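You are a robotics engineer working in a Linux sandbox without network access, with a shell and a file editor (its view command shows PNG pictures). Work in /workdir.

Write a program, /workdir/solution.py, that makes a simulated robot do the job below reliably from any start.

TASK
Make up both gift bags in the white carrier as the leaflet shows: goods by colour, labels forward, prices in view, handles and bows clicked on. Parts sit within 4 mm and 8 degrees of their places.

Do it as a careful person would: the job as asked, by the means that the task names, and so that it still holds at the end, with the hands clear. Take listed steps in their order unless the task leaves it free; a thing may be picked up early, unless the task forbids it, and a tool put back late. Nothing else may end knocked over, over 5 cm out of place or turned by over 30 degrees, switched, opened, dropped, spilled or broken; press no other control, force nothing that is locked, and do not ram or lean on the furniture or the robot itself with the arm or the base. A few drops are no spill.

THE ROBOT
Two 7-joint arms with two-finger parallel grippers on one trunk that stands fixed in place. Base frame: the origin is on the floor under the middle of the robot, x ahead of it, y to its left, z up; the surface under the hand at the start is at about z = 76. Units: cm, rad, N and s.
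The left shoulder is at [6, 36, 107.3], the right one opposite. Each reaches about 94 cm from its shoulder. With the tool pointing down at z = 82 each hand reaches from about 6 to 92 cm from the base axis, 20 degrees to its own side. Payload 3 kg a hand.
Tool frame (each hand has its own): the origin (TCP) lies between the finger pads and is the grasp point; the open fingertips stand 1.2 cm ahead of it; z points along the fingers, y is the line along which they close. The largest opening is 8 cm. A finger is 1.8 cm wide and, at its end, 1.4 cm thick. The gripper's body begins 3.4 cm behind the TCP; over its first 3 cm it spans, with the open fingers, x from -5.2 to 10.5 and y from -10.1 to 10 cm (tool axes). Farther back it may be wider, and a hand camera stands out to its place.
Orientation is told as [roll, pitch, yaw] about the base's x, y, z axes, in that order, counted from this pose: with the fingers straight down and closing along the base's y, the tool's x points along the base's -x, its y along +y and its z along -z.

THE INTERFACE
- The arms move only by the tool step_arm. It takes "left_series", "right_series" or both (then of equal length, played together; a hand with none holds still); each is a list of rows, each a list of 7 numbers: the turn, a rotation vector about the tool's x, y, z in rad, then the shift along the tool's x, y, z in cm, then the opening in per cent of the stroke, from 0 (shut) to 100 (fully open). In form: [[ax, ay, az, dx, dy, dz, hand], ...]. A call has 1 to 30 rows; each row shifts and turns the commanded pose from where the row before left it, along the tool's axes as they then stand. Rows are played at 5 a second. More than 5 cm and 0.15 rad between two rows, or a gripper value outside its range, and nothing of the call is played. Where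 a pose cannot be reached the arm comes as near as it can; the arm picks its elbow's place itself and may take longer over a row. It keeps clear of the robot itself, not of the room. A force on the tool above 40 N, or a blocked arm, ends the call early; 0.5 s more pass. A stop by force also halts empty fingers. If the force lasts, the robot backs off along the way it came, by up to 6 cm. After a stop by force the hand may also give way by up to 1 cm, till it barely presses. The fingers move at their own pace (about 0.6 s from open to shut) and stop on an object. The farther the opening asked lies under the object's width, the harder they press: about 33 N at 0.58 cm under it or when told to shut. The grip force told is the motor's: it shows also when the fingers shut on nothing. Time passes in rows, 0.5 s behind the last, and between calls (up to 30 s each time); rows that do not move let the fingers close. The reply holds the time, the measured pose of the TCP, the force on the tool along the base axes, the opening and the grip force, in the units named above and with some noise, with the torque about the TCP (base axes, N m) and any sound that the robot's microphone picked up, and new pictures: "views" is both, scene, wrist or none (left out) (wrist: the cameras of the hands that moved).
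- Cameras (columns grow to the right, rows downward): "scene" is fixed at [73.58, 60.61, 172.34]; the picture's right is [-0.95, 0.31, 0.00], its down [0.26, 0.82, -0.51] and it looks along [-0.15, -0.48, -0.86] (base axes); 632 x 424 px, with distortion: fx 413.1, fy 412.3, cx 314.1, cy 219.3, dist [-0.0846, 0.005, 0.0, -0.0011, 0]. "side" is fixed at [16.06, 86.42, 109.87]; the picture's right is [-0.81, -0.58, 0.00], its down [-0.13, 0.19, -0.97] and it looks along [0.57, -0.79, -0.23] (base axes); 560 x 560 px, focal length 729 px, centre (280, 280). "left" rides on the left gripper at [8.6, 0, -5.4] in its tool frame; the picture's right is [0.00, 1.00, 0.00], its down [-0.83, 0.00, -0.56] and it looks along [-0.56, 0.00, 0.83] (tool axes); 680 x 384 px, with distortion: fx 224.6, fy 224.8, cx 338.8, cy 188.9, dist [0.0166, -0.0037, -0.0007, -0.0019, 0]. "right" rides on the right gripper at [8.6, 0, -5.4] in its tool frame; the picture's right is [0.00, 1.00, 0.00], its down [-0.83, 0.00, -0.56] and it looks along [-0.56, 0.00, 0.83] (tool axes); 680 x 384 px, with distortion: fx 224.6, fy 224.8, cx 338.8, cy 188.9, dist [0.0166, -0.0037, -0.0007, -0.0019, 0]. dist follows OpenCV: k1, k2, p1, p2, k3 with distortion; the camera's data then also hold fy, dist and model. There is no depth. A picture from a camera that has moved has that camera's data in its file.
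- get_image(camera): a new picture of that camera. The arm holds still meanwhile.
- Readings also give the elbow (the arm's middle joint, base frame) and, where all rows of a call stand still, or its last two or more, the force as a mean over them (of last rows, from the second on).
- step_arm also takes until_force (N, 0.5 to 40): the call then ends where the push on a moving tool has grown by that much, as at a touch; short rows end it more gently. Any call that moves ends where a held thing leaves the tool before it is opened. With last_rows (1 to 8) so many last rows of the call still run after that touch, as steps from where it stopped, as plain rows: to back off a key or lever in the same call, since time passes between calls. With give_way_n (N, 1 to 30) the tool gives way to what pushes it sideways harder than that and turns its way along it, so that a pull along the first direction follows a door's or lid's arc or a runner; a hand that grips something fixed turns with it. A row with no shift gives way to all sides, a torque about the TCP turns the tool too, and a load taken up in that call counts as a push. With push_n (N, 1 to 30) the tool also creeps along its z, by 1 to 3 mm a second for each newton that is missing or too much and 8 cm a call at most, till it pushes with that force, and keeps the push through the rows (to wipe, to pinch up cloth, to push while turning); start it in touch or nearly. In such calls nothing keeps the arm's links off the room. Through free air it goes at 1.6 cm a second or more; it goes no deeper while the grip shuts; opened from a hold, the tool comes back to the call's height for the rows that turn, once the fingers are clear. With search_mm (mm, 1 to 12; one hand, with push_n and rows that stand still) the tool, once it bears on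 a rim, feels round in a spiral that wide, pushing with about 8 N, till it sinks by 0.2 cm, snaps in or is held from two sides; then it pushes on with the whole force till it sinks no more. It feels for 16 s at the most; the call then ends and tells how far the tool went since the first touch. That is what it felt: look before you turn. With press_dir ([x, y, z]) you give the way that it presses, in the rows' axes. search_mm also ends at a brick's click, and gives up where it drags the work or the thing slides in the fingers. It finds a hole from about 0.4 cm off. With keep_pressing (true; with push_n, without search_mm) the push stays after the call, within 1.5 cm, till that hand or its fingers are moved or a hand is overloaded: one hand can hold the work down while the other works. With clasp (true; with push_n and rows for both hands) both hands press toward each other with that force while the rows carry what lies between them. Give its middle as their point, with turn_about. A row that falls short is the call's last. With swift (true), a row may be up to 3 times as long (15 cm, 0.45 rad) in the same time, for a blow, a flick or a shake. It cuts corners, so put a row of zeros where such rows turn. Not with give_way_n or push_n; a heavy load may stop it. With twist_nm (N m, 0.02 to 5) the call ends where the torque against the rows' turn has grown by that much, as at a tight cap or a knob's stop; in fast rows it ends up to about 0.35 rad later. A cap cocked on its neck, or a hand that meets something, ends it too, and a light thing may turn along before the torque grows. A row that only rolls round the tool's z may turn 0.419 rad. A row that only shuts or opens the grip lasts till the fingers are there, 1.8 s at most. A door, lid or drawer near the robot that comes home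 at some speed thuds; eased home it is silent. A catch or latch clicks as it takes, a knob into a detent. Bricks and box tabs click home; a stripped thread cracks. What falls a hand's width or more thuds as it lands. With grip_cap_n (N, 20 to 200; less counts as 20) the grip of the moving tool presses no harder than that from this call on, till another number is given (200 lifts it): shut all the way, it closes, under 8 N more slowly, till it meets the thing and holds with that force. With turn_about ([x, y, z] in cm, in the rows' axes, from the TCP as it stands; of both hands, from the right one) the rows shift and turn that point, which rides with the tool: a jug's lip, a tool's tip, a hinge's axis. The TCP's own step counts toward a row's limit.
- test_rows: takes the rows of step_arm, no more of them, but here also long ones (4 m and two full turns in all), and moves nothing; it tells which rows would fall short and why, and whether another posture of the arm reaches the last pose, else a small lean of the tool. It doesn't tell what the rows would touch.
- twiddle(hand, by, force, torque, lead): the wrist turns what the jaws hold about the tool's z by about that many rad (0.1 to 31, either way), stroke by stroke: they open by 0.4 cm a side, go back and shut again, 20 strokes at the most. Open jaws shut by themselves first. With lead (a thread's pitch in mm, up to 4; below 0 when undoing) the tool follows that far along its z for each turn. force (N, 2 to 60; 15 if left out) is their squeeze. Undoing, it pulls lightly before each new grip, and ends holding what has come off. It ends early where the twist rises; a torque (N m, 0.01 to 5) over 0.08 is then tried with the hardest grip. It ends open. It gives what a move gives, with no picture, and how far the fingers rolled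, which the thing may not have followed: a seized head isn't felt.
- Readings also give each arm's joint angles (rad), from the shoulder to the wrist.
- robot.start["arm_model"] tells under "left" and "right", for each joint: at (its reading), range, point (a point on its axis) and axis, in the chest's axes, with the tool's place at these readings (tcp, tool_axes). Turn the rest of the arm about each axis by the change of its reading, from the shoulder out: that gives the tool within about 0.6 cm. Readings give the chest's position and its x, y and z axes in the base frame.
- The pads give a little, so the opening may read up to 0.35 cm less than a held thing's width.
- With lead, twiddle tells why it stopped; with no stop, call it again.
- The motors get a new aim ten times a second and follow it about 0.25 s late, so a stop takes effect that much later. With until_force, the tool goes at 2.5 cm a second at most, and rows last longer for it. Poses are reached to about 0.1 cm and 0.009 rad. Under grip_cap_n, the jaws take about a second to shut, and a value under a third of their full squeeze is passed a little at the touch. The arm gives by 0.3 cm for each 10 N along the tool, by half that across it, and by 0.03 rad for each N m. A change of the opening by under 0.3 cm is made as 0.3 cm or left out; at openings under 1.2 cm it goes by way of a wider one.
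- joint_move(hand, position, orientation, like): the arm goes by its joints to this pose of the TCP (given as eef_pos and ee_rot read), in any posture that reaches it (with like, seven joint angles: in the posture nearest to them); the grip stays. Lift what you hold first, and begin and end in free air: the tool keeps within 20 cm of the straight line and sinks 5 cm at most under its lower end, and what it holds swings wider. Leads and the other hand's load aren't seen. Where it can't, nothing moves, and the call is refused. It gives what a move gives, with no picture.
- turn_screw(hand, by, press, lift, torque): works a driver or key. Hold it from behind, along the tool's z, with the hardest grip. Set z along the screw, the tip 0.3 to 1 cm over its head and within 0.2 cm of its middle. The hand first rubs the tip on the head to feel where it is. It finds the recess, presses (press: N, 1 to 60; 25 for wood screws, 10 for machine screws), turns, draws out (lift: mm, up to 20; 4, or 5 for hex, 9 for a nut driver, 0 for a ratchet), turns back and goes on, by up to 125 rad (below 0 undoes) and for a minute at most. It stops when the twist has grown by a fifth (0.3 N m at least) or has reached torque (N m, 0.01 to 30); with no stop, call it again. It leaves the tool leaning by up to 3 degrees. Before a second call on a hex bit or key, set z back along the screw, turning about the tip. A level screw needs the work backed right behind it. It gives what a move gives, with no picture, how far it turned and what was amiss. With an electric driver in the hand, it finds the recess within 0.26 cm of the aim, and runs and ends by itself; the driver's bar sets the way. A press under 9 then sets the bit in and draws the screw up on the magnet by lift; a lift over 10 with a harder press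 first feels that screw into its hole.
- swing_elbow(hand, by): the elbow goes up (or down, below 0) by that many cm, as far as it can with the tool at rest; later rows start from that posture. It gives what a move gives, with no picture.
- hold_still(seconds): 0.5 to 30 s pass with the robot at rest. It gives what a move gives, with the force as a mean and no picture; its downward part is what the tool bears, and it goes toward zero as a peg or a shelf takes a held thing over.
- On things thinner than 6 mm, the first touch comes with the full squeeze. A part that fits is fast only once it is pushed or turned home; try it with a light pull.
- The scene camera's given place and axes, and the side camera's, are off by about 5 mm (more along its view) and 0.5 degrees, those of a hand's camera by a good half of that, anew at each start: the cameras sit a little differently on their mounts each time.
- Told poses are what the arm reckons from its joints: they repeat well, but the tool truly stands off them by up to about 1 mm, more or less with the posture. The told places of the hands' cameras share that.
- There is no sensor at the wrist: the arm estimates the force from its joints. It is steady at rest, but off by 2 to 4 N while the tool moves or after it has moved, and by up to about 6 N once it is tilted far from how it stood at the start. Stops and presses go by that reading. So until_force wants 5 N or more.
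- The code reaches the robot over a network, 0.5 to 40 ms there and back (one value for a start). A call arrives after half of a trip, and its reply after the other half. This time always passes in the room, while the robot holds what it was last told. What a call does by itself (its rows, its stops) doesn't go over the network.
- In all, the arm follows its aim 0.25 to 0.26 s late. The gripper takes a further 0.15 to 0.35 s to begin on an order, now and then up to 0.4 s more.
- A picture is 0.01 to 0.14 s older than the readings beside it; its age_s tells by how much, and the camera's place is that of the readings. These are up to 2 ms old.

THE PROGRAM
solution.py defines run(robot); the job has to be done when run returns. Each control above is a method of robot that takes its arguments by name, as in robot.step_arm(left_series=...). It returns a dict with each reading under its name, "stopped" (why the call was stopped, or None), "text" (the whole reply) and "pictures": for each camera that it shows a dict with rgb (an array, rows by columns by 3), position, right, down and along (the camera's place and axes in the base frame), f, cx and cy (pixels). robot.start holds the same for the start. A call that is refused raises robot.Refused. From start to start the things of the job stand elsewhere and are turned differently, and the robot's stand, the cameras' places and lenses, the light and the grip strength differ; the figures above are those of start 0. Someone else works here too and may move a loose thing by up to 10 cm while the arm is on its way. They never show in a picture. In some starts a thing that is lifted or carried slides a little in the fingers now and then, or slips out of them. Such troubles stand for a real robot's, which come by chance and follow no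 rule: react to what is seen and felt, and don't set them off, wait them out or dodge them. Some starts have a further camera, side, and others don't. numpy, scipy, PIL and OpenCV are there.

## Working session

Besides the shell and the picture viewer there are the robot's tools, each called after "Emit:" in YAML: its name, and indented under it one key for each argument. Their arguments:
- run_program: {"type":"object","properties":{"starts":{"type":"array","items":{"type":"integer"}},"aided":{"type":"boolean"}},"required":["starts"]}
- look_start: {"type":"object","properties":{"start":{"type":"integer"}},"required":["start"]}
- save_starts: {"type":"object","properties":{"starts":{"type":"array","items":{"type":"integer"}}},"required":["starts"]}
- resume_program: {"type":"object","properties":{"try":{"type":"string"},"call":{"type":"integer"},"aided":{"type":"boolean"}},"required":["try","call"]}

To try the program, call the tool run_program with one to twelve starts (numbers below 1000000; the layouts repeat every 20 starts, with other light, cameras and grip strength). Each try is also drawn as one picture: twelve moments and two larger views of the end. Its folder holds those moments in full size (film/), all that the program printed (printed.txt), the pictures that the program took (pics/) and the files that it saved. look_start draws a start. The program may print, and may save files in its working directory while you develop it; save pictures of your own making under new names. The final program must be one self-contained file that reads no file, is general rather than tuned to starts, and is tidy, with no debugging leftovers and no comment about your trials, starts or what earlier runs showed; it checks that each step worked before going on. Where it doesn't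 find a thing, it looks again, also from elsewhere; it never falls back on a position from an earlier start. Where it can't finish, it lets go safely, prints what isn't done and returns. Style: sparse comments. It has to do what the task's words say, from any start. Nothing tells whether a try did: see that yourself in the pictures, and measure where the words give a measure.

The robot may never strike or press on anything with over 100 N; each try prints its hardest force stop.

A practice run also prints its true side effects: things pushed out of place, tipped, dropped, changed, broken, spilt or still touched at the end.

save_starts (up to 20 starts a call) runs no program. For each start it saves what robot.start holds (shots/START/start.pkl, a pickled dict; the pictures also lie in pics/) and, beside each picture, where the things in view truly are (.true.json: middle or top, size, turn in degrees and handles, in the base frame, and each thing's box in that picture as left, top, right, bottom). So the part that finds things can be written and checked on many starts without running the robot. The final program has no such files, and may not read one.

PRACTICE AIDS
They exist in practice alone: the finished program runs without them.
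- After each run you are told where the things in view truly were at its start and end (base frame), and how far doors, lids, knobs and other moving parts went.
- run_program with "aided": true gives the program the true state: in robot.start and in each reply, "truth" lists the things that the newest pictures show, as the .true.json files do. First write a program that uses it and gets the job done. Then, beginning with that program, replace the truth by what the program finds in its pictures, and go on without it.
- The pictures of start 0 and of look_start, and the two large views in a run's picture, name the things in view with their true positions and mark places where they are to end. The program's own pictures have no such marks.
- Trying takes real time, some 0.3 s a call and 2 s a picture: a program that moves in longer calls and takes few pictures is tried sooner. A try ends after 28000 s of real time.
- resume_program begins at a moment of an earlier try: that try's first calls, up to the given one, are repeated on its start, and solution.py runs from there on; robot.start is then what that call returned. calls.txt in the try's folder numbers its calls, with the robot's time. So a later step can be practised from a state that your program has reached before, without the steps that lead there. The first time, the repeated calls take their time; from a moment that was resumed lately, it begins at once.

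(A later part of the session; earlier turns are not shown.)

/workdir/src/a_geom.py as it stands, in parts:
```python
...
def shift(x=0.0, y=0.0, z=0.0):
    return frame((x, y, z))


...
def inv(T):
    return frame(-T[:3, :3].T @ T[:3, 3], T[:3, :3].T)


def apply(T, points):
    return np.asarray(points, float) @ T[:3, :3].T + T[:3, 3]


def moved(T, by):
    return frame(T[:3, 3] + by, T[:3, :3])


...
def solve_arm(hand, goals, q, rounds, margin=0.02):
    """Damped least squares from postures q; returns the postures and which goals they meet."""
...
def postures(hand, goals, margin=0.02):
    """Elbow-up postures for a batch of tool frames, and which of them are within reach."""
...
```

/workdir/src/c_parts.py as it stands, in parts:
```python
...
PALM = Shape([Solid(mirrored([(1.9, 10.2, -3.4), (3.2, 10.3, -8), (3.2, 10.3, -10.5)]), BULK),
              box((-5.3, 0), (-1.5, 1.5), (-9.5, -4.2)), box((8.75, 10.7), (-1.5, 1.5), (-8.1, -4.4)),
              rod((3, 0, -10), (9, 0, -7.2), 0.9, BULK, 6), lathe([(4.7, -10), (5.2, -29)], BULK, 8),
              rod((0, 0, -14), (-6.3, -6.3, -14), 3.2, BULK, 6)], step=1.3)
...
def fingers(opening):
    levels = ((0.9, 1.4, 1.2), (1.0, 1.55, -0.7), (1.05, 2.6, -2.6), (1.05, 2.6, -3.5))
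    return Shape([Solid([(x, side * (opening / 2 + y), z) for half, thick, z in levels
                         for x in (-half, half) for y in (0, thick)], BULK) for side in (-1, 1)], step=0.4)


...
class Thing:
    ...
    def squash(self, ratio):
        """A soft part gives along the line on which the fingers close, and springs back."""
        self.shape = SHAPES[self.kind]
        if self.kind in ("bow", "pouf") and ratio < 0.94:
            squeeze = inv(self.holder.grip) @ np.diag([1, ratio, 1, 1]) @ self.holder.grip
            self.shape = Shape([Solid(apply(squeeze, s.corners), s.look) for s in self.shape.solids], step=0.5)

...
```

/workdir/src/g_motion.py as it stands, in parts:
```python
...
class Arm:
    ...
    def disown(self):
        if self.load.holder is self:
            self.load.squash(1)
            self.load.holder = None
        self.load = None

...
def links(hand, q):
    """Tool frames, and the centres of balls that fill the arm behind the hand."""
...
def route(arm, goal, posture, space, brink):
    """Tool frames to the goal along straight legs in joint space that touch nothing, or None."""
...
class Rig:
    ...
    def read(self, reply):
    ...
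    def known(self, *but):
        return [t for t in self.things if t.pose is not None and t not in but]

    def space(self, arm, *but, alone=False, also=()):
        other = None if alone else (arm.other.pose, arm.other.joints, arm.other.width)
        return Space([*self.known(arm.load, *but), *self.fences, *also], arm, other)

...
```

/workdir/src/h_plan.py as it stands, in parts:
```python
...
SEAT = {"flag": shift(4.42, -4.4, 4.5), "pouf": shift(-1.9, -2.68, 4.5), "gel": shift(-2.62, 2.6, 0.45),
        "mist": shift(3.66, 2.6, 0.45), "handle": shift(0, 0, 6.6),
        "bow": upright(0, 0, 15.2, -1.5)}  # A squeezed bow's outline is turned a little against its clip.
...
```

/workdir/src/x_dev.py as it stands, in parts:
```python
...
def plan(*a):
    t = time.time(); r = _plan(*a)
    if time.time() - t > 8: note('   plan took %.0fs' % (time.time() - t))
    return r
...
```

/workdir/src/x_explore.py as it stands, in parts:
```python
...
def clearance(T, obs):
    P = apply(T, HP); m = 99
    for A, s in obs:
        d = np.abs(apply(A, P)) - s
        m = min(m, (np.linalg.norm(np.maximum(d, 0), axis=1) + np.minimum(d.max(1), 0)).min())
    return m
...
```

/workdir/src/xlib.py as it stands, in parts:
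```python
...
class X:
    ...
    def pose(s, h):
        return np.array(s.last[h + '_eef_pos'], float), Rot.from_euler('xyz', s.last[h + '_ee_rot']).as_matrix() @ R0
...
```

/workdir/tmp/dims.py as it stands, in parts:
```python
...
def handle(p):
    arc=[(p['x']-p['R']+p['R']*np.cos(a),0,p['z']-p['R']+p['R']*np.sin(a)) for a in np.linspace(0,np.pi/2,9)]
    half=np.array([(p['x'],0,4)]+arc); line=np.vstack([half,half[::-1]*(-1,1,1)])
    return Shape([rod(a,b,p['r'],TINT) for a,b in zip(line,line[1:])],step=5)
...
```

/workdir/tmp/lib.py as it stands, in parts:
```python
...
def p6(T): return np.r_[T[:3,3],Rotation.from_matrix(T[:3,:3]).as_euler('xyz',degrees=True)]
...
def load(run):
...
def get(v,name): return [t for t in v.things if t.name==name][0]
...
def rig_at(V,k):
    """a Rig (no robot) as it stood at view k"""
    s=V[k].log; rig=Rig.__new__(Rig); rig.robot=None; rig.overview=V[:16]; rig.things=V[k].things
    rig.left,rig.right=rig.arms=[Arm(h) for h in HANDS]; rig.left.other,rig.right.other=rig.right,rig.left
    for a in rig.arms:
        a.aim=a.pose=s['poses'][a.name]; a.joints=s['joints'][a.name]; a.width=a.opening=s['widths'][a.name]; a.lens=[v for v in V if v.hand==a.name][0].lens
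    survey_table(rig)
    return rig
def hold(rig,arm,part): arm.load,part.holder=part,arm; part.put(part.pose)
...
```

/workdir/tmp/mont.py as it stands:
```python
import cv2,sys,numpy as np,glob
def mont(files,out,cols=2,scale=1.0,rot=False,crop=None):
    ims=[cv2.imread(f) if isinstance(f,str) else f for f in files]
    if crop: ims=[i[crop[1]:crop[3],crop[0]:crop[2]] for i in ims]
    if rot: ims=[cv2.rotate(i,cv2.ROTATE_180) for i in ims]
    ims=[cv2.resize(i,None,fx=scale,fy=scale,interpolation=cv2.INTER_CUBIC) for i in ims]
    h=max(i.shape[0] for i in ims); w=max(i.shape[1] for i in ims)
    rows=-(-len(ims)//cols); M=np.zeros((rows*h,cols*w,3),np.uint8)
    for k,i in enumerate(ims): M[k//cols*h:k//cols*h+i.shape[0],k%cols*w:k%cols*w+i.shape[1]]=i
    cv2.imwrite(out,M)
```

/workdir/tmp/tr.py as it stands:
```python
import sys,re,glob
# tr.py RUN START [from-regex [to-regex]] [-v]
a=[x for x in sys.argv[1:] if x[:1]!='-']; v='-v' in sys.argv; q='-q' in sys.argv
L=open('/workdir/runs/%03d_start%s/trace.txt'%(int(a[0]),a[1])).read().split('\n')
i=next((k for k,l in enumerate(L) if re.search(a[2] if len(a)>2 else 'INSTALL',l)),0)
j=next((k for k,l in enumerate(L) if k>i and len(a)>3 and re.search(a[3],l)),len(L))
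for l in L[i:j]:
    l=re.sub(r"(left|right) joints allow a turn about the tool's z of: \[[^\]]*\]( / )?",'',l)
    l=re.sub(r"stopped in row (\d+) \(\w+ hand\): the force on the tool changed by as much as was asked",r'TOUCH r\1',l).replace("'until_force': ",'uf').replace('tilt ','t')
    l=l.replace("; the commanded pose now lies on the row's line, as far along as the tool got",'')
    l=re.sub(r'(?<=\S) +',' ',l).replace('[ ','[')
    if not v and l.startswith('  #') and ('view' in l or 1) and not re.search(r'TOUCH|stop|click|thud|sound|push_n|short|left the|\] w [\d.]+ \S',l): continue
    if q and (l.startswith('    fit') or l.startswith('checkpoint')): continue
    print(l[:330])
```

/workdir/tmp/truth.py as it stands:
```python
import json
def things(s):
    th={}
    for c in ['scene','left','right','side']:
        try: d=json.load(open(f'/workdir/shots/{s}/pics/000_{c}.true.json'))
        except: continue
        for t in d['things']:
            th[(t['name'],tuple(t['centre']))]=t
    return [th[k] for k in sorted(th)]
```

```bash
cd /workdir && cat > tmp/poufhist.py <<'EOF'
import pickle,glob,numpy as np,re
for run in sorted(glob.glob('runs/0*/log.pkl')):
    if int(run[5:8]) not in (18,19,21,22,24,25,28,45): continue
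    L=pickle.load(open(run,'rb')); tr=open(run[:-7]+'trace.txt').read()
    for col in ('purple','orange'):
        seq=[]; on=False
        for s in L:
            if s['tag']==col+' pouf verify': on=True
            T={t['name']:t for t in s['truth'] or []}; p,t=T.get(col+' rose pouf'),T.get(col+' gift tote')
            if on and p and t:
                a=np.radians(t['yaw']+90); R=np.array([[np.cos(a),np.sin(a)],[-np.sin(a),np.cos(a)]]); e=R@(np.array(p['centre'][:2])-t['centre'][:2])-(-2.6,1.9)
                if not seq or np.linalg.norm(e-seq[-1][1])>.13: seq.append((s['tag'],e,p['tilt'],p['yaw']-t['yaw']))
        if seq and (len(seq)>1 or np.linalg.norm(seq[0][1])>.22):
            print(run[5:-8],col[0],' > '.join('%s (%.1f %.1f) t%d y%d'%(g,*e,ti,y) for g,e,ti,y in seq[:4]),re.findall(r'= %s pouf (\[.*?\])'%col,tr)[-1:])
        elif seq: print('.',end='')
EOF
python tmp/poufhist.py
```

```text
...018_start63 o orange pouf verify (-0.1 0.2) t0 y-2 > orange bow seat (-0.0 0.1) t0 y-2 ['[-0.04 0.27 -0.00|3.2 -0.2 0.4]']
018_start65 p purple pouf verify (0.1 0.1) t0 y2 > purple handle verify (0.2 0.0) t0 y2 ['[-0.03 0.10 0.03|0.6 1.3 0.3]']
018_start65 o orange pouf verify (0.2 0.2) t0 y-5 ['[0.07 0.44 0.06|3.3 -1.5 1.9]']
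018_start79 p purple pouf verify (0.0 0.4) t0 y-1 > purple bow seek (0.1 0.5) t0 y-1 > purple bow verify (0.0 0.4) t0 y-1 ['[-0.52 0.11 0.04|1.6 2.4 -0.4]']
018_start79 o orange pouf verify (0.1 0.2) t0 y0 ['[0.10 0.18 0.09|2.1 -0.1 -0.7]']
.019_start81 o orange pouf verify (0.0 0.1) t0 y0 > orange mist verify (0.1 0.0) t0 y0 ['[-0.18 -0.00 -0.01|0.6 1.0 -3.9]']
..019_start84 p purple pouf verify (0.1 -0.0) t0 y0 > purple gel verify (-0.0 0.1) t0 y0 > purple handle verify (0.1 -0.0) t0 y0 ['[-0.09 0.26 0.07|2.6 0.5 1.7]']
.019_start86 o orange pouf verify (0.1 -0.1) t0 y-1 > orange bow verify (0.2 0.0) t0 y-1 ['[0.02 0.23 0.03|1.9 0.1 0.1]']
.019_start87 o orange pouf verify (-0.1 -0.3) t0 y6 > orange pouf seat (-0.0 0.0) t1 y2 > orange pouf verify (-0.1 -0.1) t0 y0 > orange bow verify (-0.0 -0.2) t0 y0 ['[-0.14 -0.13 -0.05|-0.8 1.6 -1.7]']
019_start88 p purple pouf verify (0.2 0.1) t0 y-2 ['[-0.09 0.23 0.05|1.5 1.2 -4.1]']
019_start88 o orange pouf verify (0.1 0.0) t0 y0 > orange bow verify (0.2 -0.1) t0 y0 ['[0.05 -0.22 -0.01|-2.4 -0.1 5.0]']
...019_start92 o orange pouf verify (0.1 0.1) t0 y-2 > orange mist verify (0.2 0.0) t0 y-2 ['[0.02 -0.22 0.08|-1.1 -0.7 -2.5]']
019_start94 p purple pouf verify (0.2 0.0) t0 y0 ['[0.13 0.10 -0.08|-0.2 -2.0 2.2]']
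..019_start96 o orange pouf verify (0.0 0.0) t0 y0 > orange mist verify (0.1 -0.1) t0 y0 ['[0.12 -0.06 0.06|-0.7 0.1 1.0]']
....021_start120 o orange pouf verify (0.1 -0.0) t0 y1 > orange mist verify (0.2 -0.1) t0 y1 > orange handle verify (0.1 -0.0) t0 y1 ['[-0.08 0.23 0.01|1.8 0.6 1.7]']
..021_start122 p purple pouf verify (0.0 -0.1) t0 y1 > purple bow verify (0.2 0.0) t0 y0 ['[0.07 0.07 0.03|0.6 -0.8 -0.6]']
021_start122 o orange pouf verify (0.3 0.0) t0 y-1 ['[-0.01 0.34 0.05|1.1 0.3 2.0]']
021_start123 p purple pouf verify (0.1 -0.1) t0 y-2 > purple bow verify (-0.0 -0.0) t0 y-1 ['[-0.01 -0.09 -0.10|-2.0 1.2 1.4]']
.021_start124 p purple pouf verify (-0.0 0.1) t0 y-1 > purple gel verify (0.1 0.1) t0 y-2 ['[-0.15 0.15 0.04|1.2 1.0 -0.8]']
.021_start125 p purple pouf verify (-0.2 -0.5) t0 y8 > purple pouf seat (0.0 0.2) t4 y-2 > purple pouf seat (0.1 0.1) t4 y-2 > purple pouf verify (0.3 -0.1) t0 y1 ['[0.03 0.37 0.01|1.9 1.0 1.1]']
.021_start126 p purple pouf verify (0.2 0.1) t0 y-2 ['[-0.12 0.13 0.00|0.4 0.2 -2.0]']
..021_start127 o orange pouf verify (-0.1 -0.1) t0 y2 > orange bow verify (0.0 -0.0) t0 y2 ['[-0.05 -0.10 -0.08|-0.6 0.5 0.8]']
....021_start130 p purple pouf verify (0.2 -0.0) t0 y-2 ['[0.10 0.25 0.00|1.5 -0.9 -0.8]']
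..021_start131 o orange pouf verify (0.2 0.1) t1 y-3 > orange gel verify (0.0 0.1) t0 y-2 > orange mist verify (0.1 -0.0) t0 y-2 > orange bow verify (0.2 0.1) t0 y-3 ['[0.08 0.04 -0.09|-1.0 -0.0 -2.6]']
022_start132 p purple pouf verify (0.1 0.0) t0 y0 > purple gel verify (0.0 -0.1) t0 y0 ['[0.05 0.16 0.02|0.9 -0.2 -0.3]']
..022_start133 o orange pouf verify (0.0 0.0) t0 y1 > orange gel verify (-0.1 -0.1) t0 y1 ['[-0.13 0.03 -0.02|0.1 1.2 1.4]']
.022_start134 o orange pouf verify (-0.2 -0.4) t0 y8 > orange pouf seat (-0.1 0.0) t1 y3 > orange pouf verify (-0.2 -0.1) t0 y3 ['[-0.03 0.05 -0.04|1.6 1.5 0.6]']
.022_start135 o orange pouf verify (-0.0 -0.2) t0 y0 > orange mist verify (0.1 -0.1) t0 y-1 ['[0.27 0.18 -0.01|1.5 -1.9 0.5]']
022_start136 p purple pouf verify (0.0 -0.1) t0 y1 > purple mist verify (0.1 0.0) t0 y0 ['[0.09 -0.04 -0.01|-0.8 -0.0 1.5]']
.022_start137 p purple pouf verify (-0.2 -0.5) t0 y6 > purple pouf seat (-0.1 -0.1) t1 y1 > purple gel verify (0.1 -0.1) t0 y2 ['[-0.05 -0.10 -0.03|-1.6 1.0 2.1]']
022_start137 o orange pouf verify (0.0 0.0) t0 y1 > orange handle verify (-0.1 -0.1) t0 y0 ['[0.15 0.06 0.03|0.2 -1.7 0.0]']
.022_start138 o orange pouf verify (-0.3 -0.1) t0 y-2 ['[-0.03 -0.20 -0.03|-0.0 0.7 -3.8]']
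........024_start139 p purple pouf verify (0.0 0.1) t0 y-1 > purple bow inspect (-0.0 -0.0) t0 y-1 ['[-0.05 -0.04 0.02|-0.4 -0.2 -3.2]']
.025_start160 p purple pouf verify (-0.0 0.0) t0 y-1 > purple mist verify (0.1 -0.1) t0 y-1 > purple bow verify (-0.0 0.0) t0 y-1 ['[-0.07 0.24 0.03|2.0 0.5 -0.1]']
...025_start162 p purple pouf verify (-0.1 0.0) t0 y1 > purple bow verify (0.0 0.1) t0 y1 ['[-0.01 0.12 0.00|1.3 -0.6 1.7]']
....025_start164 o orange pouf verify (-0.0 0.1) t0 y-1 > orange mist verify (-0.1 0.2) t0 y-1 ['[-0.05 -0.13 -0.02|-0.7 -1.0 -0.8]']
....025_start167 p purple pouf verify (0.1 -0.1) t0 y0 > purple gel verify (-0.0 0.0) t0 y0 ['[-0.15 0.23 0.04|1.8 1.7 0.8]']
.025_start168 p purple pouf verify (-0.1 -0.1) t0 y1 > purple bow verify (-0.0 -0.2) t0 y1 ['[0.08 -0.10 0.03|-0.7 0.2 -1.6]']
.025_start169 p purple pouf verify (0.0 -0.0) t0 y-1 > purple bow verify (0.1 -0.1) t0 y-1 ['[-0.00 0.14 0.02|0.8 0.5 -1.8]']
.....028_start176 p purple pouf verify (-0.1 0.0) t0 y1 > purple mist verify (-0.2 -0.1) t0 y1 > purple handle verify (-0.1 0.0) t0 y1 ['[0.16 -0.04 -0.07|0.4 -1.5 -0.1]']
.028_start178 p purple pouf verify (0.1 0.1) t0 y-1 > purple handle verify (0.0 0.0) t0 y-1 > purple bow verify (0.1 0.1) t0 y-1 ['[-0.17 0.17 -0.01|0.9 1.1 -1.9]']
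028_start178 o orange pouf verify (-0.3 0.0) t0 y-2 > orange mist verify (-0.2 -0.1) t0 y-2 ['[-0.18 -0.19 -0.08|-0.1 2.1 -1.7]']
045_start222 p purple pouf verify (0.0 0.1) t0 y0 > purple mist verify (-0.1 -0.0) t0 y0 > purple handle verify (0.0 0.1) t0 y0 ['[-0.14 0.02 0.04|0.1 0.8 -2.6]']
..045_start225 o orange pouf verify (0.0 0.0) t0 y1 > orange bow inspect (0.3 0.1) t0 y2 ['[0.35 -0.01 0.03|0.4 -2.9 4.1]']
...045_start259 o orange pouf verify (-0.0 0.1) t0 y0 > orange gel verify (0.0 -0.1) t0 y-1 ['[0.21 0.07 -0.08|0.1 -1.2 1.4]']
```

```bash
cd /workdir && python - <<'EOF'
import pickle,numpy as np
L=pickle.load(open('runs/045_start225/log.pkl','rb'))
for k,s in enumerate(L):
    T={t['name']:t for t in s['truth'] or []}
    if k>=92: print(k,s['tag'],s['hand'][0],round(s['time']),*['%s %s y%d t%d'%(n.split()[-1],T[n]['centre'],T[n]['yaw'],T[n]['tilt']) for n in ('orange rose pouf','orange gift tote','white bag carrier') if n in T])
EOF
python tmp/tr.py 045 225 "ORANGE BOW" "zzz" -v | cut -c1-170 | head -40
```

```text
92 orange handle seat r 724 pouf [66.3, -12.8, 86.1] y-89 t0 tote [69.0, -14.7, 81.7] y-90 t0 carrier [69.0, -6.0, 77.2] y-90 t0
93 orange handle seat l 728 pouf [66.3, -12.8, 86.1] y-89 t0 tote [69.0, -14.7, 81.7] y-90 t0 carrier [69.0, -6.0, 77.2] y-90 t0
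94 orange handle seat l 740 pouf [66.3, -12.8, 86.1] y-89 t0 tote [69.0, -14.7, 81.7] y-90 t0 carrier [69.0, -6.0, 77.2] y-90 t0
95 orange handle verify l 757 pouf [66.3, -12.8, 86.1] y-89 t0 tote [68.9, -14.7, 81.7] y-90 t0 carrier [69.0, -6.0, 77.2] y-90 t0
96 orange handle verify r 757 pouf [66.3, -12.8, 86.1] y-89 t0 tote [68.9, -14.7, 81.7] y-90 t0 carrier [69.0, -6.0, 77.2] y-90 t0
97 purple bow inspect r 777 pouf [66.3, -12.8, 86.1] y-89 t0 tote [68.9, -14.7, 81.7] y-90 t0 carrier [69.0, -6.0, 77.2] y-90 t0
98 purple bow inspect r 783 pouf [66.3, -12.8, 86.1] y-89 t0 tote [68.9, -14.7, 81.7] y-90 t0 carrier [69.0, -6.0, 77.2] y-90 t0
99 purple bow inspect r 792 pouf [66.3, -12.8, 86.1] y-89 t0 tote [68.9, -14.7, 81.7] y-90 t0 carrier [69.0, -6.0, 77.2] y-90 t0
100 purple bow inspect r 800 pouf [66.3, -12.8, 86.1] y-89 t0 tote [68.9, -14.7, 81.7] y-90 t0 carrier [69.0, -6.0, 77.2] y-90 t0
101 purple bow inspect r 813 pouf [66.3, -12.8, 86.1] y-89 t0 tote [68.9, -14.7, 81.7] y-90 t0 carrier [69.0, -6.0, 77.2] y-90 t0
102 purple bow fetch r 828 pouf [66.3, -12.8, 86.1] y-89 t0 tote [68.9, -14.7, 81.7] y-90 t0 carrier [69.0, -6.0, 77.2] y-90 t0
103 purple bow hand_over r 841 pouf [66.3, -12.8, 86.1] y-89 t0 tote [68.9, -14.7, 81.7] y-90 t0 carrier [69.0, -6.0, 77.2] y-90 t0
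104 purple bow hand_over l 846 pouf [66.3, -12.8, 86.1] y-89 t0 tote [68.9, -14.7, 81.7] y-90 t0 carrier [69.0, -6.0, 77.2] y-90 t0
105 purple bow hand_over l 850 pouf [66.3, -12.8, 86.1] y-89 t0 tote [68.9, -14.7, 81.7] y-90 t0 carrier [69.0, -6.0, 77.2] y-90 t0
106 purple bow hand_over l 857 pouf [66.3, -12.8, 86.1] y-89 t0 tote [68.9, -14.7, 81.7] y-90 t0 carrier [69.0, -6.0, 77.2] y-90 t0
107 purple bow hand_over r 857 pouf [66.3, -12.8, 86.1] y-89 t0 tote [68.9, -14.7, 81.7] y-90 t0 carrier [69.0, -6.0, 77.2] y-90 t0
108 purple bow seat l 874 pouf [66.3, -12.8, 86.1] y-89 t0 tote [68.9, -14.7, 81.7] y-90 t0 carrier [69.0, -6.0, 77.2] y-90 t0
109 purple bow seat r 879 pouf [66.3, -12.8, 86.1] y-89 t0 tote [68.9, -14.7, 81.7] y-90 t0 carrier [69.0, -6.0, 77.2] y-90 t0
110 purple bow seat r 884 pouf [66.3, -12.8, 86.1] y-89 t0 tote [68.9, -14.7, 81.7] y-90 t0 carrier [69.0, -6.0, 77.2] y-90 t0
111 purple bow seat r 890 pouf [66.3, -12.8, 86.1] y-89 t0 tote [68.9, -14.7, 81.7] y-90 t0 carrier [69.0, -6.0, 77.2] y-90 t0
112 purple bow verify l 903 pouf [66.3, -12.8, 86.1] y-89 t0 tote [68.9, -14.7, 81.7] y-90 t0 carrier [69.0, -6.0, 77.2] y-90 t0
113 purple bow verify r 903 pouf [66.3, -12.8, 86.1] y-89 t0 tote [68.9, -14.7, 81.7] y-90 t0 carrier [69.0, -6.0, 77.2] y-90 t0
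114 orange bow inspect r 913 pouf [66.3, -12.8, 86.1] y-89 t0 tote [68.9, -14.7, 81.7] y-90 t0 carrier [69.0, -6.0, 77.2] y-90 t0
115 orange bow inspect r 918 pouf [66.3, -12.8, 86.1] y-89 t0 tote [68.9, -14.7, 81.7] y-90 t0 carrier [69.0, -6.0, 77.2] y-90 t0
116 orange bow inspect r 929 pouf [66.3, -12.8, 86.1] y-89 t0 tote [68.9, -14.7, 81.7] y-90 t0 carrier [69.0, -6.0, 77.2] y-90 t0
117 orange bow inspect r 933 pouf [66.3, -12.8, 86.1] y-89 t0 tote [68.9, -14.7, 81.7] y-90 t0 carrier [69.0, -6.0, 77.2] y-90 t0
118 orange bow inspect r 938 pouf [66.3, -12.8, 86.1] y-89 t0 tote [68.9, -14.7, 81.7] y-90 t0 carrier [69.0, -6.0, 77.2] y-90 t0
119 orange bow fetch r 950 pouf [66.3, -12.8, 86.1] y-89 t0 tote [68.9, -14.7, 81.7] y-90 t0 carrier [69.0, -6.0, 77.2] y-90 t0
120 orange bow inspect r 977 pouf [66.8, -12.7, 86.1] y-88 t0 tote [69.1, -14.7, 81.7] y-90 t0 carrier [69.0, -6.0, 77.2] y-90 t0
121 orange bow inspect r 986 pouf [66.8, -12.7, 86.1] y-88 t0 tote [69.1, -14.7, 81.7] y-90 t0 carrier [69.0, -6.0, 77.2] y-90 t0
122 orange bow inspect r 992 pouf [66.8, -12.7, 86.1] y-88 t0 tote [69.1, -14.7, 81.7] y-90 t0 carrier [69.0, -6.0, 77.2] y-90 t0
123 orange bow inspect r 997 pouf [66.8, -12.7, 86.1] y-88 t0 tote [69.1, -14.7, 81.7] y-90 t0 carrier [69.0, -6.0, 77.2] y-90 t0
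124 orange bow inspect r 1007 pouf [66.8, -12.7, 86.1] y-88 t0 tote [69.1, -14.7, 81.7] y-90 t0 carrier [69.0, -6.0, 77.2] y-90 t0
125 orange bow fetch l 1024 pouf [66.8, -12.7, 86.1] y-88 t0 tote [69.1, -14.7, 81.7] y-90 t0 carrier [69.0, -6.0, 77.2] y-90 t0
126 orange bow hand_over l 1040 pouf [66.8, -12.7, 86.1] y-88 t0 tote [69.1, -14.7, 81.7] y-90 t0 carrier [69.0, -6.0, 77.2] y-90 t0
127 orange bow hand_over r 1044 pouf [66.8, -12.7, 86.1] y-88 t0 tote [69.1, -14.7, 81.7] y-90 t0 carrier [69.0, -6.0, 77.2] y-90 t0
128 orange bow hand_over r 1049 pouf [66.8, -12.7, 86.1] y-88 t0 tote [69.1, -14.7, 81.7] y-90 t0 carrier [69.0, -6.0, 77.2] y-90 t0
129 orange bow hand_over l 1058 pouf [66.8, -12.7, 86.1] y-88 t0 tote [69.1, -14.7, 81.7] y-90 t0 carrier [69.0, -6.0, 77.2] y-90 t0
130 orange bow hand_over r 1058 pouf [66.8, -12.7, 86.1] y-88 t0 tote [69.1, -14.7, 81.7] y-90 t0 carrier [69.0, -6.0, 77.2] y-90 t0
131 orange bow seat r 1079 pouf [66.8, -12.7, 86.1] y-88 t0 tote [69.1, -14.7, 81.7] y-90 t0 carrier [69.0, -6.0, 77.2] y-90 t0
132 orange bow seat l 1084 pouf [66.8, -12.7, 86.1] y-88 t0 tote [69.1, -14.7, 81.7] y-90 t0 carrier [69.0, -6.0, 77.2] y-90 t0
133 orange bow seat l 1096 pouf [66.8, -12.7, 86.1] y-88 t0 tote [69.1, -14.7, 81.7] y-90 t0 carrier [69.0, -6.0, 77.2] y-90 t0
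134 orange bow seat l 1107 pouf [66.8, -12.7, 86.1] y-88 t0 tote [69.1, -14.7, 81.7] y-90 t0 carrier [69.0, -6.0, 77.2] y-90 t0
135 orange bow verify l 1137 pouf [66.8, -12.7, 86.1] y-88 t0 tote [69.1, -14.7, 81.7] y-90 t0 carrier [69.0, -6.0, 77.2] y-90 t0
136 orange bow verify r 1137 pouf [66.8, -12.7, 86.1] y-88 t0 tote [69.1, -14.7, 81.7] y-90 t0 carrier [69.0, -6.0, 77.2] y-90 t0
ORANGE BOW INSTALL
checkpoint 431
 orange bow inspect
  #432 906.9 l 16 [40.08 44.05 111.99] F [0.8 -2.4 0.1] w 5.45 
  #433 913.3 r 28 [68.59 -28.4 90.91] F [0. -1. -0.3] w 7.99 
  #434 view 114 r
  #435 918.3 r 21 [57.77 -23.99 91.29] F [0. -1.6 -0.1] w 7.99 
  #436 view 115 r
  #437 925.6 r 30 [54.94 -33.92 111.97] F [-2.7 -1.3 -2. ] w 7.99 
  #438 928.7 r 13 [76.76 -26.46 91.28] F [-0.6 -1.2 0.3] w 7.99 
  #439 view 116 r
  #440 933.4 r 19 [64.12 -29.75 86.32] F [-1.1 -0.6 -0.5] w 7.99 
  #441 view 117 r
  #442 937.7 r 17 [58.13 -21.45 91.32] F [-0.4 0.5 1.1] w 7.99 
  #443 view 118 r
    find orange bow True s0.48 [67.02 -27.53 77.28|62.2 -0.4 173.2] err [-0.09 -0.05 -0.19] yaw -0.8 t62.2/61
 orange bow fetch right rest c15.0 w1.8 [0.00 0.95 0.46|180.0 71.8 90.0]
  #444 949.5 r 25 [66.94 -28.66 84.18] F [-2. -1. 0.1] w 3.19 
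  #445 view 119 r
    fit [119] orange bow s0.52 n55 d [0.03 0.07 -0.02|0.0 0.3 0.2] err [-0.13 -0.1 -0.14] yaw -0.4 t62.3/61 
  #446 950.6 r 3 [67.03 -28.37 82.88] F [-0.5 -1.8 -0.4] w 3.19 
  #447 952.8 r 8 {uf7} [66.98 -27.8 79.85] F [-1.6 -1.6 2.1] w 3.19 
  #448 954.5 r 6 {uf6} [67.06 -27.61 78.33] F [-0.1 -2.3 -1.1] w 3.19 
  #449 955.8 r 2 [67.04 -27.65 78.4 ] F [0.1 -1.2 -2. ] w 1.08 
  #450 957.4 r 5 [66.96 -27.64 81.27] F [0.2 -2.9 -3.2] w 1.08 
 orange bow rest
  #451 964.9 r 30 [53.77 0.06 88.1 ] F [-1.3 -0.9 -1.1] w 1.08 
  #452 966.6 r 6 [53.23 1.43 80.93] F [0.3 -2.1 0.7] w 1.08 
  #453 967.5 r 2 {uf6} [53.25 1.62 80.62] F [0. -2.5 0.8] w 1.08 
  #454 969.0 r 5 {uf6} [53.23 1.54 79.13] F [-0.7 -0.8 -1. ] w 1.08 
  #455 971.5 r 12 {uf6} [53.29 1.43 77.8 ] F [0.3 -1.8 0.6] w 1.08 TOUCH r10
  #456 972.8 r 2 [53.29 1.43 77.8 ] F [0.2 -1.9 0.5] w 3.19 
  #457 974.7 r 7 [54.23 0.87 83.75] F [-1.5 -1.6 -0.8] w 3.19 
 orange bow inspect
  #458 977.4 r 9 [55.23 -0.02 83.45] F [0.1 -0.8 0. ] w 7.99 
  #459 view 120 r
  #460 984.3 r 30 [55.36 -0.18 87.38] F [0.9 0.2 -0.2] w 7.99 
  #461 985.6 r 4 [55.43 -0.24 87.41] F [-2.5 0. -0.8] w 7.99 
  #462 view 121 r
  #463 991.7 r 26 [52.87 -3.64 86.12] F [0. -0.3 1.3] w 7.99 
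```

```bash
cd /workdir && ls runs/045_start225 runs/045_start225/film; ls runs/045_start225/pics | wc -l; sed -n 175,360p src/h_plan.py
```

```text
runs/045_start225:
calls.txt
film
film.png
log.pkl
pics
printed.txt
solution.py
states.pkl
trace.txt

runs/045_start225/film:
00_0s.png
01_41s.png
02_93s.png
03_141s.png
04_200s.png
05_281s.png
06_362s.png
07_503s.png
08_695s.png
09_913s.png
10_1020s.png
11_1145s.png
282

def cheapest(costs, count):
    return [i for i in np.argsort(costs)[:count] if np.isfinite(costs[i])]


class Plan:
    """The cheapest way to bring a part to its goal: directly, by way of the table, or from hand to hand.

    With no goal, the part is only to be put down, upright if it can stand.
    """

    def __init__(self, rig, part, goal, shunned, slack):
        self.rig, self.part, self.goal, self.slack, self.options = rig, part, goal, slack, list(grasps(part.kind))
        self.spaces, self.count = [rig.space(arm, part, alone=True) for arm in rig.arms], len(self.options)
        self.fits = lru_cache(None)(lambda i, j: passable(self.options[i], self.options[j], slack * (i == self.count)))
        if part.holder:
            self.options.append(part.holder.grasp._replace(frame=inv(part.holder.grip)))
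        self.uses = np.array([[g.use for g in self.options]] * 2)
        self.penalty = np.array([[2.0 * sum(a is arm and g is grasp for a, g in shunned) for grasp in self.options] for arm in rig.arms])
        if part.holder:
            self.penalty[1 - rig.arms.index(part.holder), -1] = np.inf
            self.now = np.where(np.arange(len(self.options)) == self.count, self.penalty, np.inf)
        else:
            fit_for = np.where(self.uses == SEATS, part.pose[2, 2] > 0.7, not standing(part.pose))
            fit_for |= (self.uses != RESCUES) & (part.kind not in BOTTLES)
            self.now = self.holds(part.pose, lift_of(part), fit_for) + self.penalty
        seating = (self.uses == SEATS) & np.isfinite(self.penalty)
        self.last = np.where(seating, 0, np.inf) if goal is None else self.holds(goal, HOVER[part.kind], seating)

    def holds(self, pose, rise, wanted):
        cost = np.full(wanted.shape, np.inf)
        for row, space, wish in zip(cost, self.spaces, wanted):
            index = np.nonzero(wish)[0]
            for slack, index in ((self.slack, index[index < self.count]), (1, index[index >= self.count])):
                row[index] = holds([self.options[i] for i in index], pose, rise, space, slack)
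        return cost

    def step(self, costs, extra, *action):
        k, i = np.unravel_index(costs.argmin(), costs.shape)
        return Step(costs[k, i] + extra, self.rig.arms[k], self.options[i], *action)

    def best(self):
        step = self.step(self.now + self.last, np.inf if self.goal is None else 0, "seat")
        self.last[:, self.count:] = np.inf
        if np.isinf(step.cost) or step.cost > 6 and not self.part.holder:
            if self.goal is not None and self.part.kind in ("flag", "pouf", "handle", "bow"):
                step = min([step, *self.passes()], key=lambda s: s.cost)
            if step.cost > 12 or step.action == "seat":
                step = min([step, *self.rests()], key=lambda s: s.cost)
        return step if np.isfinite(step.cost) else None

    def onward(self):
        """What is left to do, for each grasp by which the part might be picked up lying."""
        cost = np.full(self.last.shape, np.inf)
        for k, i in np.argwhere(self.uses[:, :self.count] == CARRIES):
            erects = self.part.kind == "pouf" and self.options[i].frame[2, 2] < -0.6
            if erects or self.part.kind in BOTTLES or self.goal is None:
                cost[k, i] = 6
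            else:
                cost[k, i] = next((3 + self.last[1 - k, j] for j in cheapest(self.last[1 - k], 8) if self.fits(i, j)), np.inf)
        return cost

    def rests(self):
        kind, steps = self.part.kind, []
        for tip in AT_REST.get(kind, ()) if np.isfinite(self.now).any() else ():
            onward, leeway = self.onward() if tip else self.last, shift(0, 0, 0.6 * (kind == "bow"))
            for poses in free_places(self.rig, self.part, tip, self.spaces[0], 0 if self.goal is not None else self.part.middle[1]):
                for pose in poses:
                    put = self.now + self.holds(leeway @ pose, LIFT[kind], np.isfinite(self.now))
                    if np.isfinite(put).any():
                        after = (self.holds(pose, LIFT[kind], np.isfinite(onward)) + onward).min()
                        steps.append(self.step(put, 3 + after, "rest", pose))
                if any(s.cost < self.now.min() + onward.min() + 8 for s in steps):
                    return steps
        return steps

    def passes(self):
        options, ways, now = self.options, [], np.where(self.uses == SHIFTS, np.inf, self.now)
        first, last = ([cheapest(row, 14) for row in costs] for costs in (now, self.last + self.penalty))
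        for k in (0, 1):
            ways += [(now[k, i] + self.last[1 - k, j] + self.penalty[1 - k, j] + 3, k, i, j) for i in first[k] for j in last[1 - k]]
            ways += [(now[k, i] + self.last[k, j] + options[m].cost + self.penalty[1 - k, m] + 7, k, i, m, j)
                     for i in first[k] for j in last[k] for m in np.nonzero(self.uses[k, :self.count] < RESCUES)[0]]
        meet = lru_cache(None)(lambda k, i, j: self.meeting(k, options[i], options[j]))
        for cost, k, *chain in sorted(ways):
            pairs = list(zip(chain, chain[1:]))
            if all(self.fits(*pair) for pair in pairs) and all(meet((k + n) % 2, *pair) is not None for n, pair in enumerate(pairs)):
                return [Step(cost, self.rig.arms[k], options[chain[0]], "pass", meet(k, *pairs[0]), options[chain[1]], self.slack)]
            if meet.cache_info().currsize > 25:
                break
        return []

    def meeting(self, k, given, taken):
        """A pose of the part in free air at which both arms hold it with ease."""
        turns = Rotation.random(500, random_state=1).as_matrix()
        ways = turns @ np.array([given.frame[:3, 2], taken.frame[:3, 2]])[::1 - 2 * k].T
        turns = turns[np.argsort(ways[:, 1, 0] - ways[:, 1, 1] + 0.6 * ways[:, 2].sum(1) - 0.6 * ways[:, 0].sum(1))[:90]]
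        middle = (given.frame[:3, 3] + taken.frame[:3, 3]) / 2
        for place in ((self.rig.brink + 6, 0, 101), (self.rig.brink + 6, 0, 108), (52, 0, 108)):
            poses = np.array([frame(place - R @ middle, R) for R in turns])
            cost, balls = np.zeros(len(poses)), []
            sides = ((self.spaces[k], given), (self.spaces[1 - k], taken))
            for space, grasp in sides:
                (q, ok), (away, also) = (postures(space.arm.name, poses @ grasp.frame @ shift(0, 0, -d), 0.08) for d in (0, STANDOFF))
                cost += np.where(ok & also & (space.arm_room(q) > 2), np.maximum(strain(q), strain(away)), np.inf)
                balls.append(links(space.arm.name, q)[1])
            cost[np.linalg.norm(balls[0][:, :, None] - balls[1][:, None], axis=3).min((1, 2)) < 2 * Space.BALL + 6] = np.inf
            for i in cheapest(cost, None):
                if all(space.hand_room(poses[i] @ grasp.frame @ shift(0, 0, -d), grasp.opening) > 2
                       for space, grasp in sides for d in (0, STANDOFF)) and self.spaces[0].room(poses[i], self.part.shape) > 2:
                    return poses[i]
        return None


def plan(rig, part, goal, shunned=()):
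    """The next step for a part, with less and less room to spare if there is no other way; or None."""
    step = next(filter(None, (Plan(rig, part, goal, shunned, slack).best() for slack in (0, 0.6, 1))), None)
    return step if step or part.holder or part.host or standing(part.pose) else plan_drag(rig, part, goal)


def plan_drag(rig, part, goal):
    """A way to draw a lying part, with shut fingertips pressed on it, to where it can be picked up; or None."""
    start, skin = part.pose, apply(part.pose, part.shape.skin)
    spaces, top = [rig.space(arm, part, alone=True) for arm in rig.arms], skin[np.argmin(
        np.linalg.norm(skin - part.middle - 6 * EZ, axis=1))]
    pads = [g._replace(frame=inv(start) @ g.frame) for a in range(0, 180, 30)
            for g in pinches(top, turn(EZ, a)[:3, 0], -EZ, fan(50, 25), 0, 0, back=1.2)]
    touch = np.array([holds(pads, start, 4, space, 0.6) for space in spaces])
    room = lambda move: spaces[0].room(moved(start, move + 0.4 * EZ), part.shape)
    moves = np.array([far * turn(EZ, a)[:3, 0] for a in range(0, 360, 15) for far in (4, 7, 10, 14, 19, 25)])
    places, tried = (part.middle + moves) * (1, 1, 0) + TABLE * EZ, []
    cost = np.linalg.norm(places[:, :2] - (62, 0), axis=1) / 25 + np.linalg.norm(moves, axis=1) / 12 \
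        + 15 / spaces[0].tree.query(places + 11 * EZ)[0].clip(1, 10)
    cost[(places[:, 0] < rig.brink + 4) | np.isnan(ground(rig, places)) | np.isinf(touch.min())] = np.inf
    for move in moves[cheapest(cost, None)]:
        if len(tried) > 11 or any(np.linalg.norm(move - other) < 3.5 for other in tried) or \
                any(room(by) < min(room(0 * move), 0.2) - 0.1 for by in np.linspace(move, 0 * move, 12)):
            continue
        tried.append(move)
        costs = touch + sum(np.array([holds(pads, moved(start, f * move), 4, space, 0.6) for space in spaces]) for f in (0.3, 0.6, 1))
        part.pose = moved(start, move)
        onward = np.isfinite(costs.min()) and Plan(rig, part, goal, (), 0.8).best()
        part.pose = start
        if onward:
            k, i = np.unravel_index(costs.argmin(), costs.shape)
            return Step(onward.cost + 10, rig.arms[k], pads[i], "drag", moved(start, move))
    return None


def ground(rig, points):
    """The height of the bare cloth or board at points of the table top; nan where there is neither."""
    bare, seen = np.zeros((2, len(points)))
    for view in rig.overview:
        shown = view.shows(points) & (unit(view.pose[:3, 3] - points)[:, 2] > 0.8)
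        bare, seen = bare + shown * (sample(view.pale, view.project(points)[:, None])[:, 0] > 0.6), seen + shown
    heights = np.where(bare > 0.6 * seen, TABLE, np.nan)
    for stand in rig.known():
        if stand.kind in ("tray", "board"):
            heights[(np.abs(apply(inv(stand.pose), points)[:, :2]) < stand.shape.high[:2]).all(1)] = TABLE + 0.8
    return heights


def free_places(rig, part, tip, space, side):
    """For a few places with room for a part that is tipped so, the handiest first: the poses it can have there."""
    shape, corner = SHAPES[part.kind], np.array([36, -66, TABLE])
    tipped = turn(EX, tip) @ frame(-shape.middle)
    tipped = shift(0, 0, -apply(tipped, shape.corners)[:, 2].min()) @ tipped
    heights = ground(rig, corner + np.c_[np.argwhere(np.ones((60, 133))), np.zeros(60 * 133)]).reshape(60, 133)
    places = np.array([(x, y, TABLE) for x in np.arange(50, 80, 2.0) for y in np.arange(-50, 51, 2.0)])
    room = space.tree.query(places + (0, 0, 4.5))[0]
    cost = np.abs(places[:, 1] - side) / 10 + np.abs(places[:, 0] - 62) / 10 + 3 / np.clip(room - 3.5, 0.1, 6)
    foot, done = apply(tipped, shape.skin[::5]) * (1, 1, 0), []
    foot += 1.5 * unit(foot)
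    for place in places[np.argsort(cost)]:
        if len(done) < 6 and all(np.linalg.norm(place - other) > 8 for other in done):
            poses = []
            for yaw in range(-180, 180, 30):
                under = heights[tuple(np.round(apply(upright(*place, yaw), foot) - corner).astype(int).T[:2])]
                if np.ptp(under) == 0 and space.room(upright(*place[:2], under[0] + 1.2, yaw) @ tipped, shape) > 1:
                    poses.append(upright(*place[:2], under[0], yaw) @ tipped)
            if len(poses) > (1 if shape.radius > 9 else 3):
                done.append(place)
                yield poses
```

```bash
cd /workdir && cat > tmp/c225.py <<'EOF'
exec(open('tmp/lib.py').read())
V=load('runs/045_start225'); rig=rig_at(V,119); bow=get(V[119],'orange bow'); handle=get(V[119],'orange handle'); arm=rig.right
st=plan(rig,bow,handle.pose@SEAT['bow']); print(st.action,p6(st.grasp.frame),p6(st.pose))
def at(T): arm.aim=arm.pose=T; arm.joints=solve_arm(arm.name,np.array([T]),arm.joints[None],30)[0][0]
def show(T,tag=''):
    q=arm.joints; out=[]
    for t in rig.known(bow):
        P=apply(t.pose,t.shape.skin); d=np.linalg.norm(links(arm.name,q[None])[1][0][:,None]-P,axis=2).min(1)-6.5
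        for n,c in (('palm',PALM.clearance(T,P)),('fing',fingers(round(arm.width,1)).clearance(T,P)),('ball%d'%d.argmin(),d.min()),('load',bow.shape.clearance(T@arm.grip,P) if arm.load else 9)):
            if c<2.2: out.append('%s-%s %.1f'%(n,t.name,c))
    print(tag,p6(T),q,*out)
G=bow.pose@st.grasp.frame; show(arm.pose,'standoff'); at(G); show(G,'grasp'); arm.width=1.1; arm.opening=0; hold(rig,arm,bow); arm.grasp=st.grasp; bow.squash(1.08/1.8)
at(moved(G,(0,0,3))); bow.pose=arm.pose@arm.grip; show(arm.pose,'lift')
st=plan(rig,bow,handle.pose@SEAT['bow']); goal=moved(st.pose,(0,0,3))@inv(arm.grip)
path=route(arm,goal,postures(arm.name,[goal],.08)[0][0],rig.space(arm),rig.brink)
for T in path: at(T); show(T)
at(st.pose@inv(arm.grip)); show(arm.pose,'down'); arm.disown(); at(arm.pose@shift(0,0,-6)); show(arm.pose,'off')
print(p6(V[120].log['poses']['right']),V[120].log['joints']['right'])
EOF
python tmp/c225.py | cut -c1-220
```

```text
rest [  0.     0.95   0.46 180.    71.8   90.  ] [53.01  1.73 77.06 82.    0.   60.  ]
standoff [ 66.94 -28.66  84.18 179.89   9.4  -96.81] [ 0.84  0.72 -0.81  1.94  0.93  0.86 -1.97] palm-orange handle 2.1
grasp [ 67.03 -27.56  78.34 179.57   9.57 -96.91] [ 0.77  0.82 -0.69  1.89  1.01  0.79 -2.  ] palm-flag 1.9 palm-orange tote 0.6 palm-orange mist 1.6 ball2-orange mist 2.1 palm-orange handle 1.1 ball2-orange handle 0.0 p
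lift [ 67.03 -27.56  81.34 179.57   9.57 -96.91] [ 0.78  0.75 -0.72  1.91  0.94  0.81 -1.96] palm-flag 2.0 load-flag 1.5 palm-orange tote 0.6 load-orange tote -0.4 palm-orange mist 1.7 load-orange mist 1.4 palm-orange ha
 [  66.5   -27.97   82.12  178.04   10.76 -100.05] [ 0.76  0.71 -0.71  1.93  0.92  0.83 -1.91] palm-flag 2.1 load-flag 1.5 palm-orange tote 1.3 load-orange tote -0.3 load-orange mist 1.8 palm-orange handle 1.7 load-orang
 [  65.39  -28.77   83.95  174.73   12.77 -106.49] [ 0.75  0.65 -0.71  1.97  0.9   0.88 -1.82] load-flag 1.9 load-orange tote 0.7 load-orange handle 1.2
 [  64.15  -29.58   86.16  171.17   14.19 -113.12] [ 0.73  0.57 -0.73  2.01  0.87  0.93 -1.73] load-orange tote 1.6 load-orange handle 2.1
 [  62.72  -30.48   88.82  167.55   14.88 -119.93] [ 0.73  0.48 -0.75  2.05  0.83  0.97 -1.62]
 [  61.02  -31.54   91.94  164.19   14.7  -126.82] [ 0.73  0.37 -0.78  2.11  0.76  1.01 -1.48]
 [  59.17  -32.7    95.12  161.77   13.68 -133.04] [ 0.74  0.25 -0.81  2.16  0.67  1.03 -1.34]
 [  57.17  -33.94   98.18  160.47   12.05 -138.63] [ 0.75  0.1  -0.84  2.22  0.54  1.04 -1.17]
 [  55.    -35.28  101.06  160.31    9.99 -143.93] [ 0.74 -0.06 -0.83  2.28  0.38  1.04 -0.97]
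 [  52.61  -36.72  103.73  161.32    7.64 -149.25] [ 0.68 -0.21 -0.78  2.33  0.22  1.06 -0.76]
 [  50.05  -38.24  106.12  163.52    5.22 -154.87] [ 0.58 -0.34 -0.69  2.39  0.09  1.09 -0.57]
 [  47.56  -39.68  108.03  166.57    3.14 -160.49] [ 0.47 -0.45 -0.6   2.43 -0.01  1.13 -0.42]
 [  45.23  -41.02  109.51  170.11    1.57 -166.05] [ 0.38 -0.53 -0.52  2.47 -0.09  1.17 -0.28]
 [  43.04  -42.26  110.67  173.96    0.53 -171.62] [ 0.29 -0.61 -0.44  2.51 -0.15  1.21 -0.17]
 [  40.98  -43.44  111.6   177.97    0.04 -177.21] [ 0.21 -0.67 -0.37  2.54 -0.2   1.25 -0.07]
 [  39.98  -44.    112.   -180.      0.01 -180.  ] [ 0.17 -0.7  -0.33  2.56 -0.22  1.27 -0.02]
 [ 41.51 -42.87 111.69 179.65  -0.13 178.9 ] [ 0.18 -0.65 -0.31  2.53 -0.19  1.24  0.  ]
 [ 44.37 -40.43 110.91 179.    -0.5  176.74] [ 0.2  -0.54 -0.28  2.48 -0.14  1.2   0.06]
 [ 46.94 -37.75 109.92 178.42  -0.98 174.65] [ 0.22 -0.45 -0.25  2.44 -0.09  1.16  0.13]
 [ 49.21 -34.87 108.75 177.94  -1.55 172.61] [ 0.24 -0.36 -0.21  2.39 -0.04  1.12  0.19]
 [ 51.16 -31.84 107.43 177.55  -2.2  170.61] [ 0.26 -0.27 -0.17  2.35  0.    1.09  0.25]
 [ 52.8  -28.69 105.95 177.26  -2.92 168.64] [ 0.28 -0.19 -0.14  2.31  0.04  1.05  0.32]
 [ 54.12 -25.45 104.35 177.08  -3.68 166.69] [ 0.3  -0.11 -0.1   2.27  0.07  1.03  0.39]
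 [ 55.13 -22.16 102.64 177.01  -4.48 164.76] [ 0.32 -0.04 -0.07  2.23  0.1   1.    0.46]
 [ 55.82 -18.84 100.82 177.05  -5.3  162.83] [ 0.34  0.03 -0.04  2.19  0.12  0.97  0.54]
 [ 56.2  -15.53  98.9  177.2   -6.13 160.91] [ 0.37  0.1  -0.01  2.15  0.13  0.94  0.61]
 [ 56.29 -12.25  96.91 177.47  -6.95 158.97] [0.4  0.17 0.01 2.11 0.14 0.91 0.69]
 [ 56.09  -9.02  94.83 177.84  -7.75 157.02] [0.43 0.24 0.03 2.08 0.15 0.89 0.77]
 [ 55.61  -5.87  92.69 178.33  -8.51 155.05] [0.47 0.31 0.05 2.04 0.16 0.86 0.84]
 [ 54.87  -2.81  90.48 178.92  -9.23 153.05] [0.51 0.37 0.06 2.01 0.17 0.84 0.92]
 [ 53.88   0.14  88.22 179.62  -9.89 151.03] [0.55 0.44 0.07 1.97 0.18 0.81 0.99]
 [  53.29    1.56   87.07 -180.    -10.2   150.  ] [0.57 0.47 0.07 1.95 0.18 0.8  1.03]
 [ 53.34   1.6   85.57 180.   -10.2  150.  ] [0.57 0.5  0.07 1.95 0.19 0.77 1.02]
 [ 53.34   1.6   82.57 180.   -10.2  150.  ] [0.57 0.56 0.07 1.95 0.19 0.72 1.01] palm-purple tote 1.9
 [  53.29    1.56   81.07 -180.    -10.2   150.  ] [0.58 0.59 0.07 1.94 0.2  0.69 1.  ] palm-purple tote 1.4
down [  53.29    1.56   78.07 -180.    -10.2   150.  ] [0.58 0.65 0.07 1.93 0.2  0.64 0.99] palm-purple tote 1.0
off [  54.21    1.03   83.97 -180.    -10.2   150.  ] [0.57 0.54 0.06 1.93 0.19 0.75 1.  ] palm-purple tote 1.6
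[ 55.23  -0.02  83.45 179.89  20.11 164.93] [ 1.19  0.56 -0.52  2.14 -0.08  0.32  1.1 ]
```

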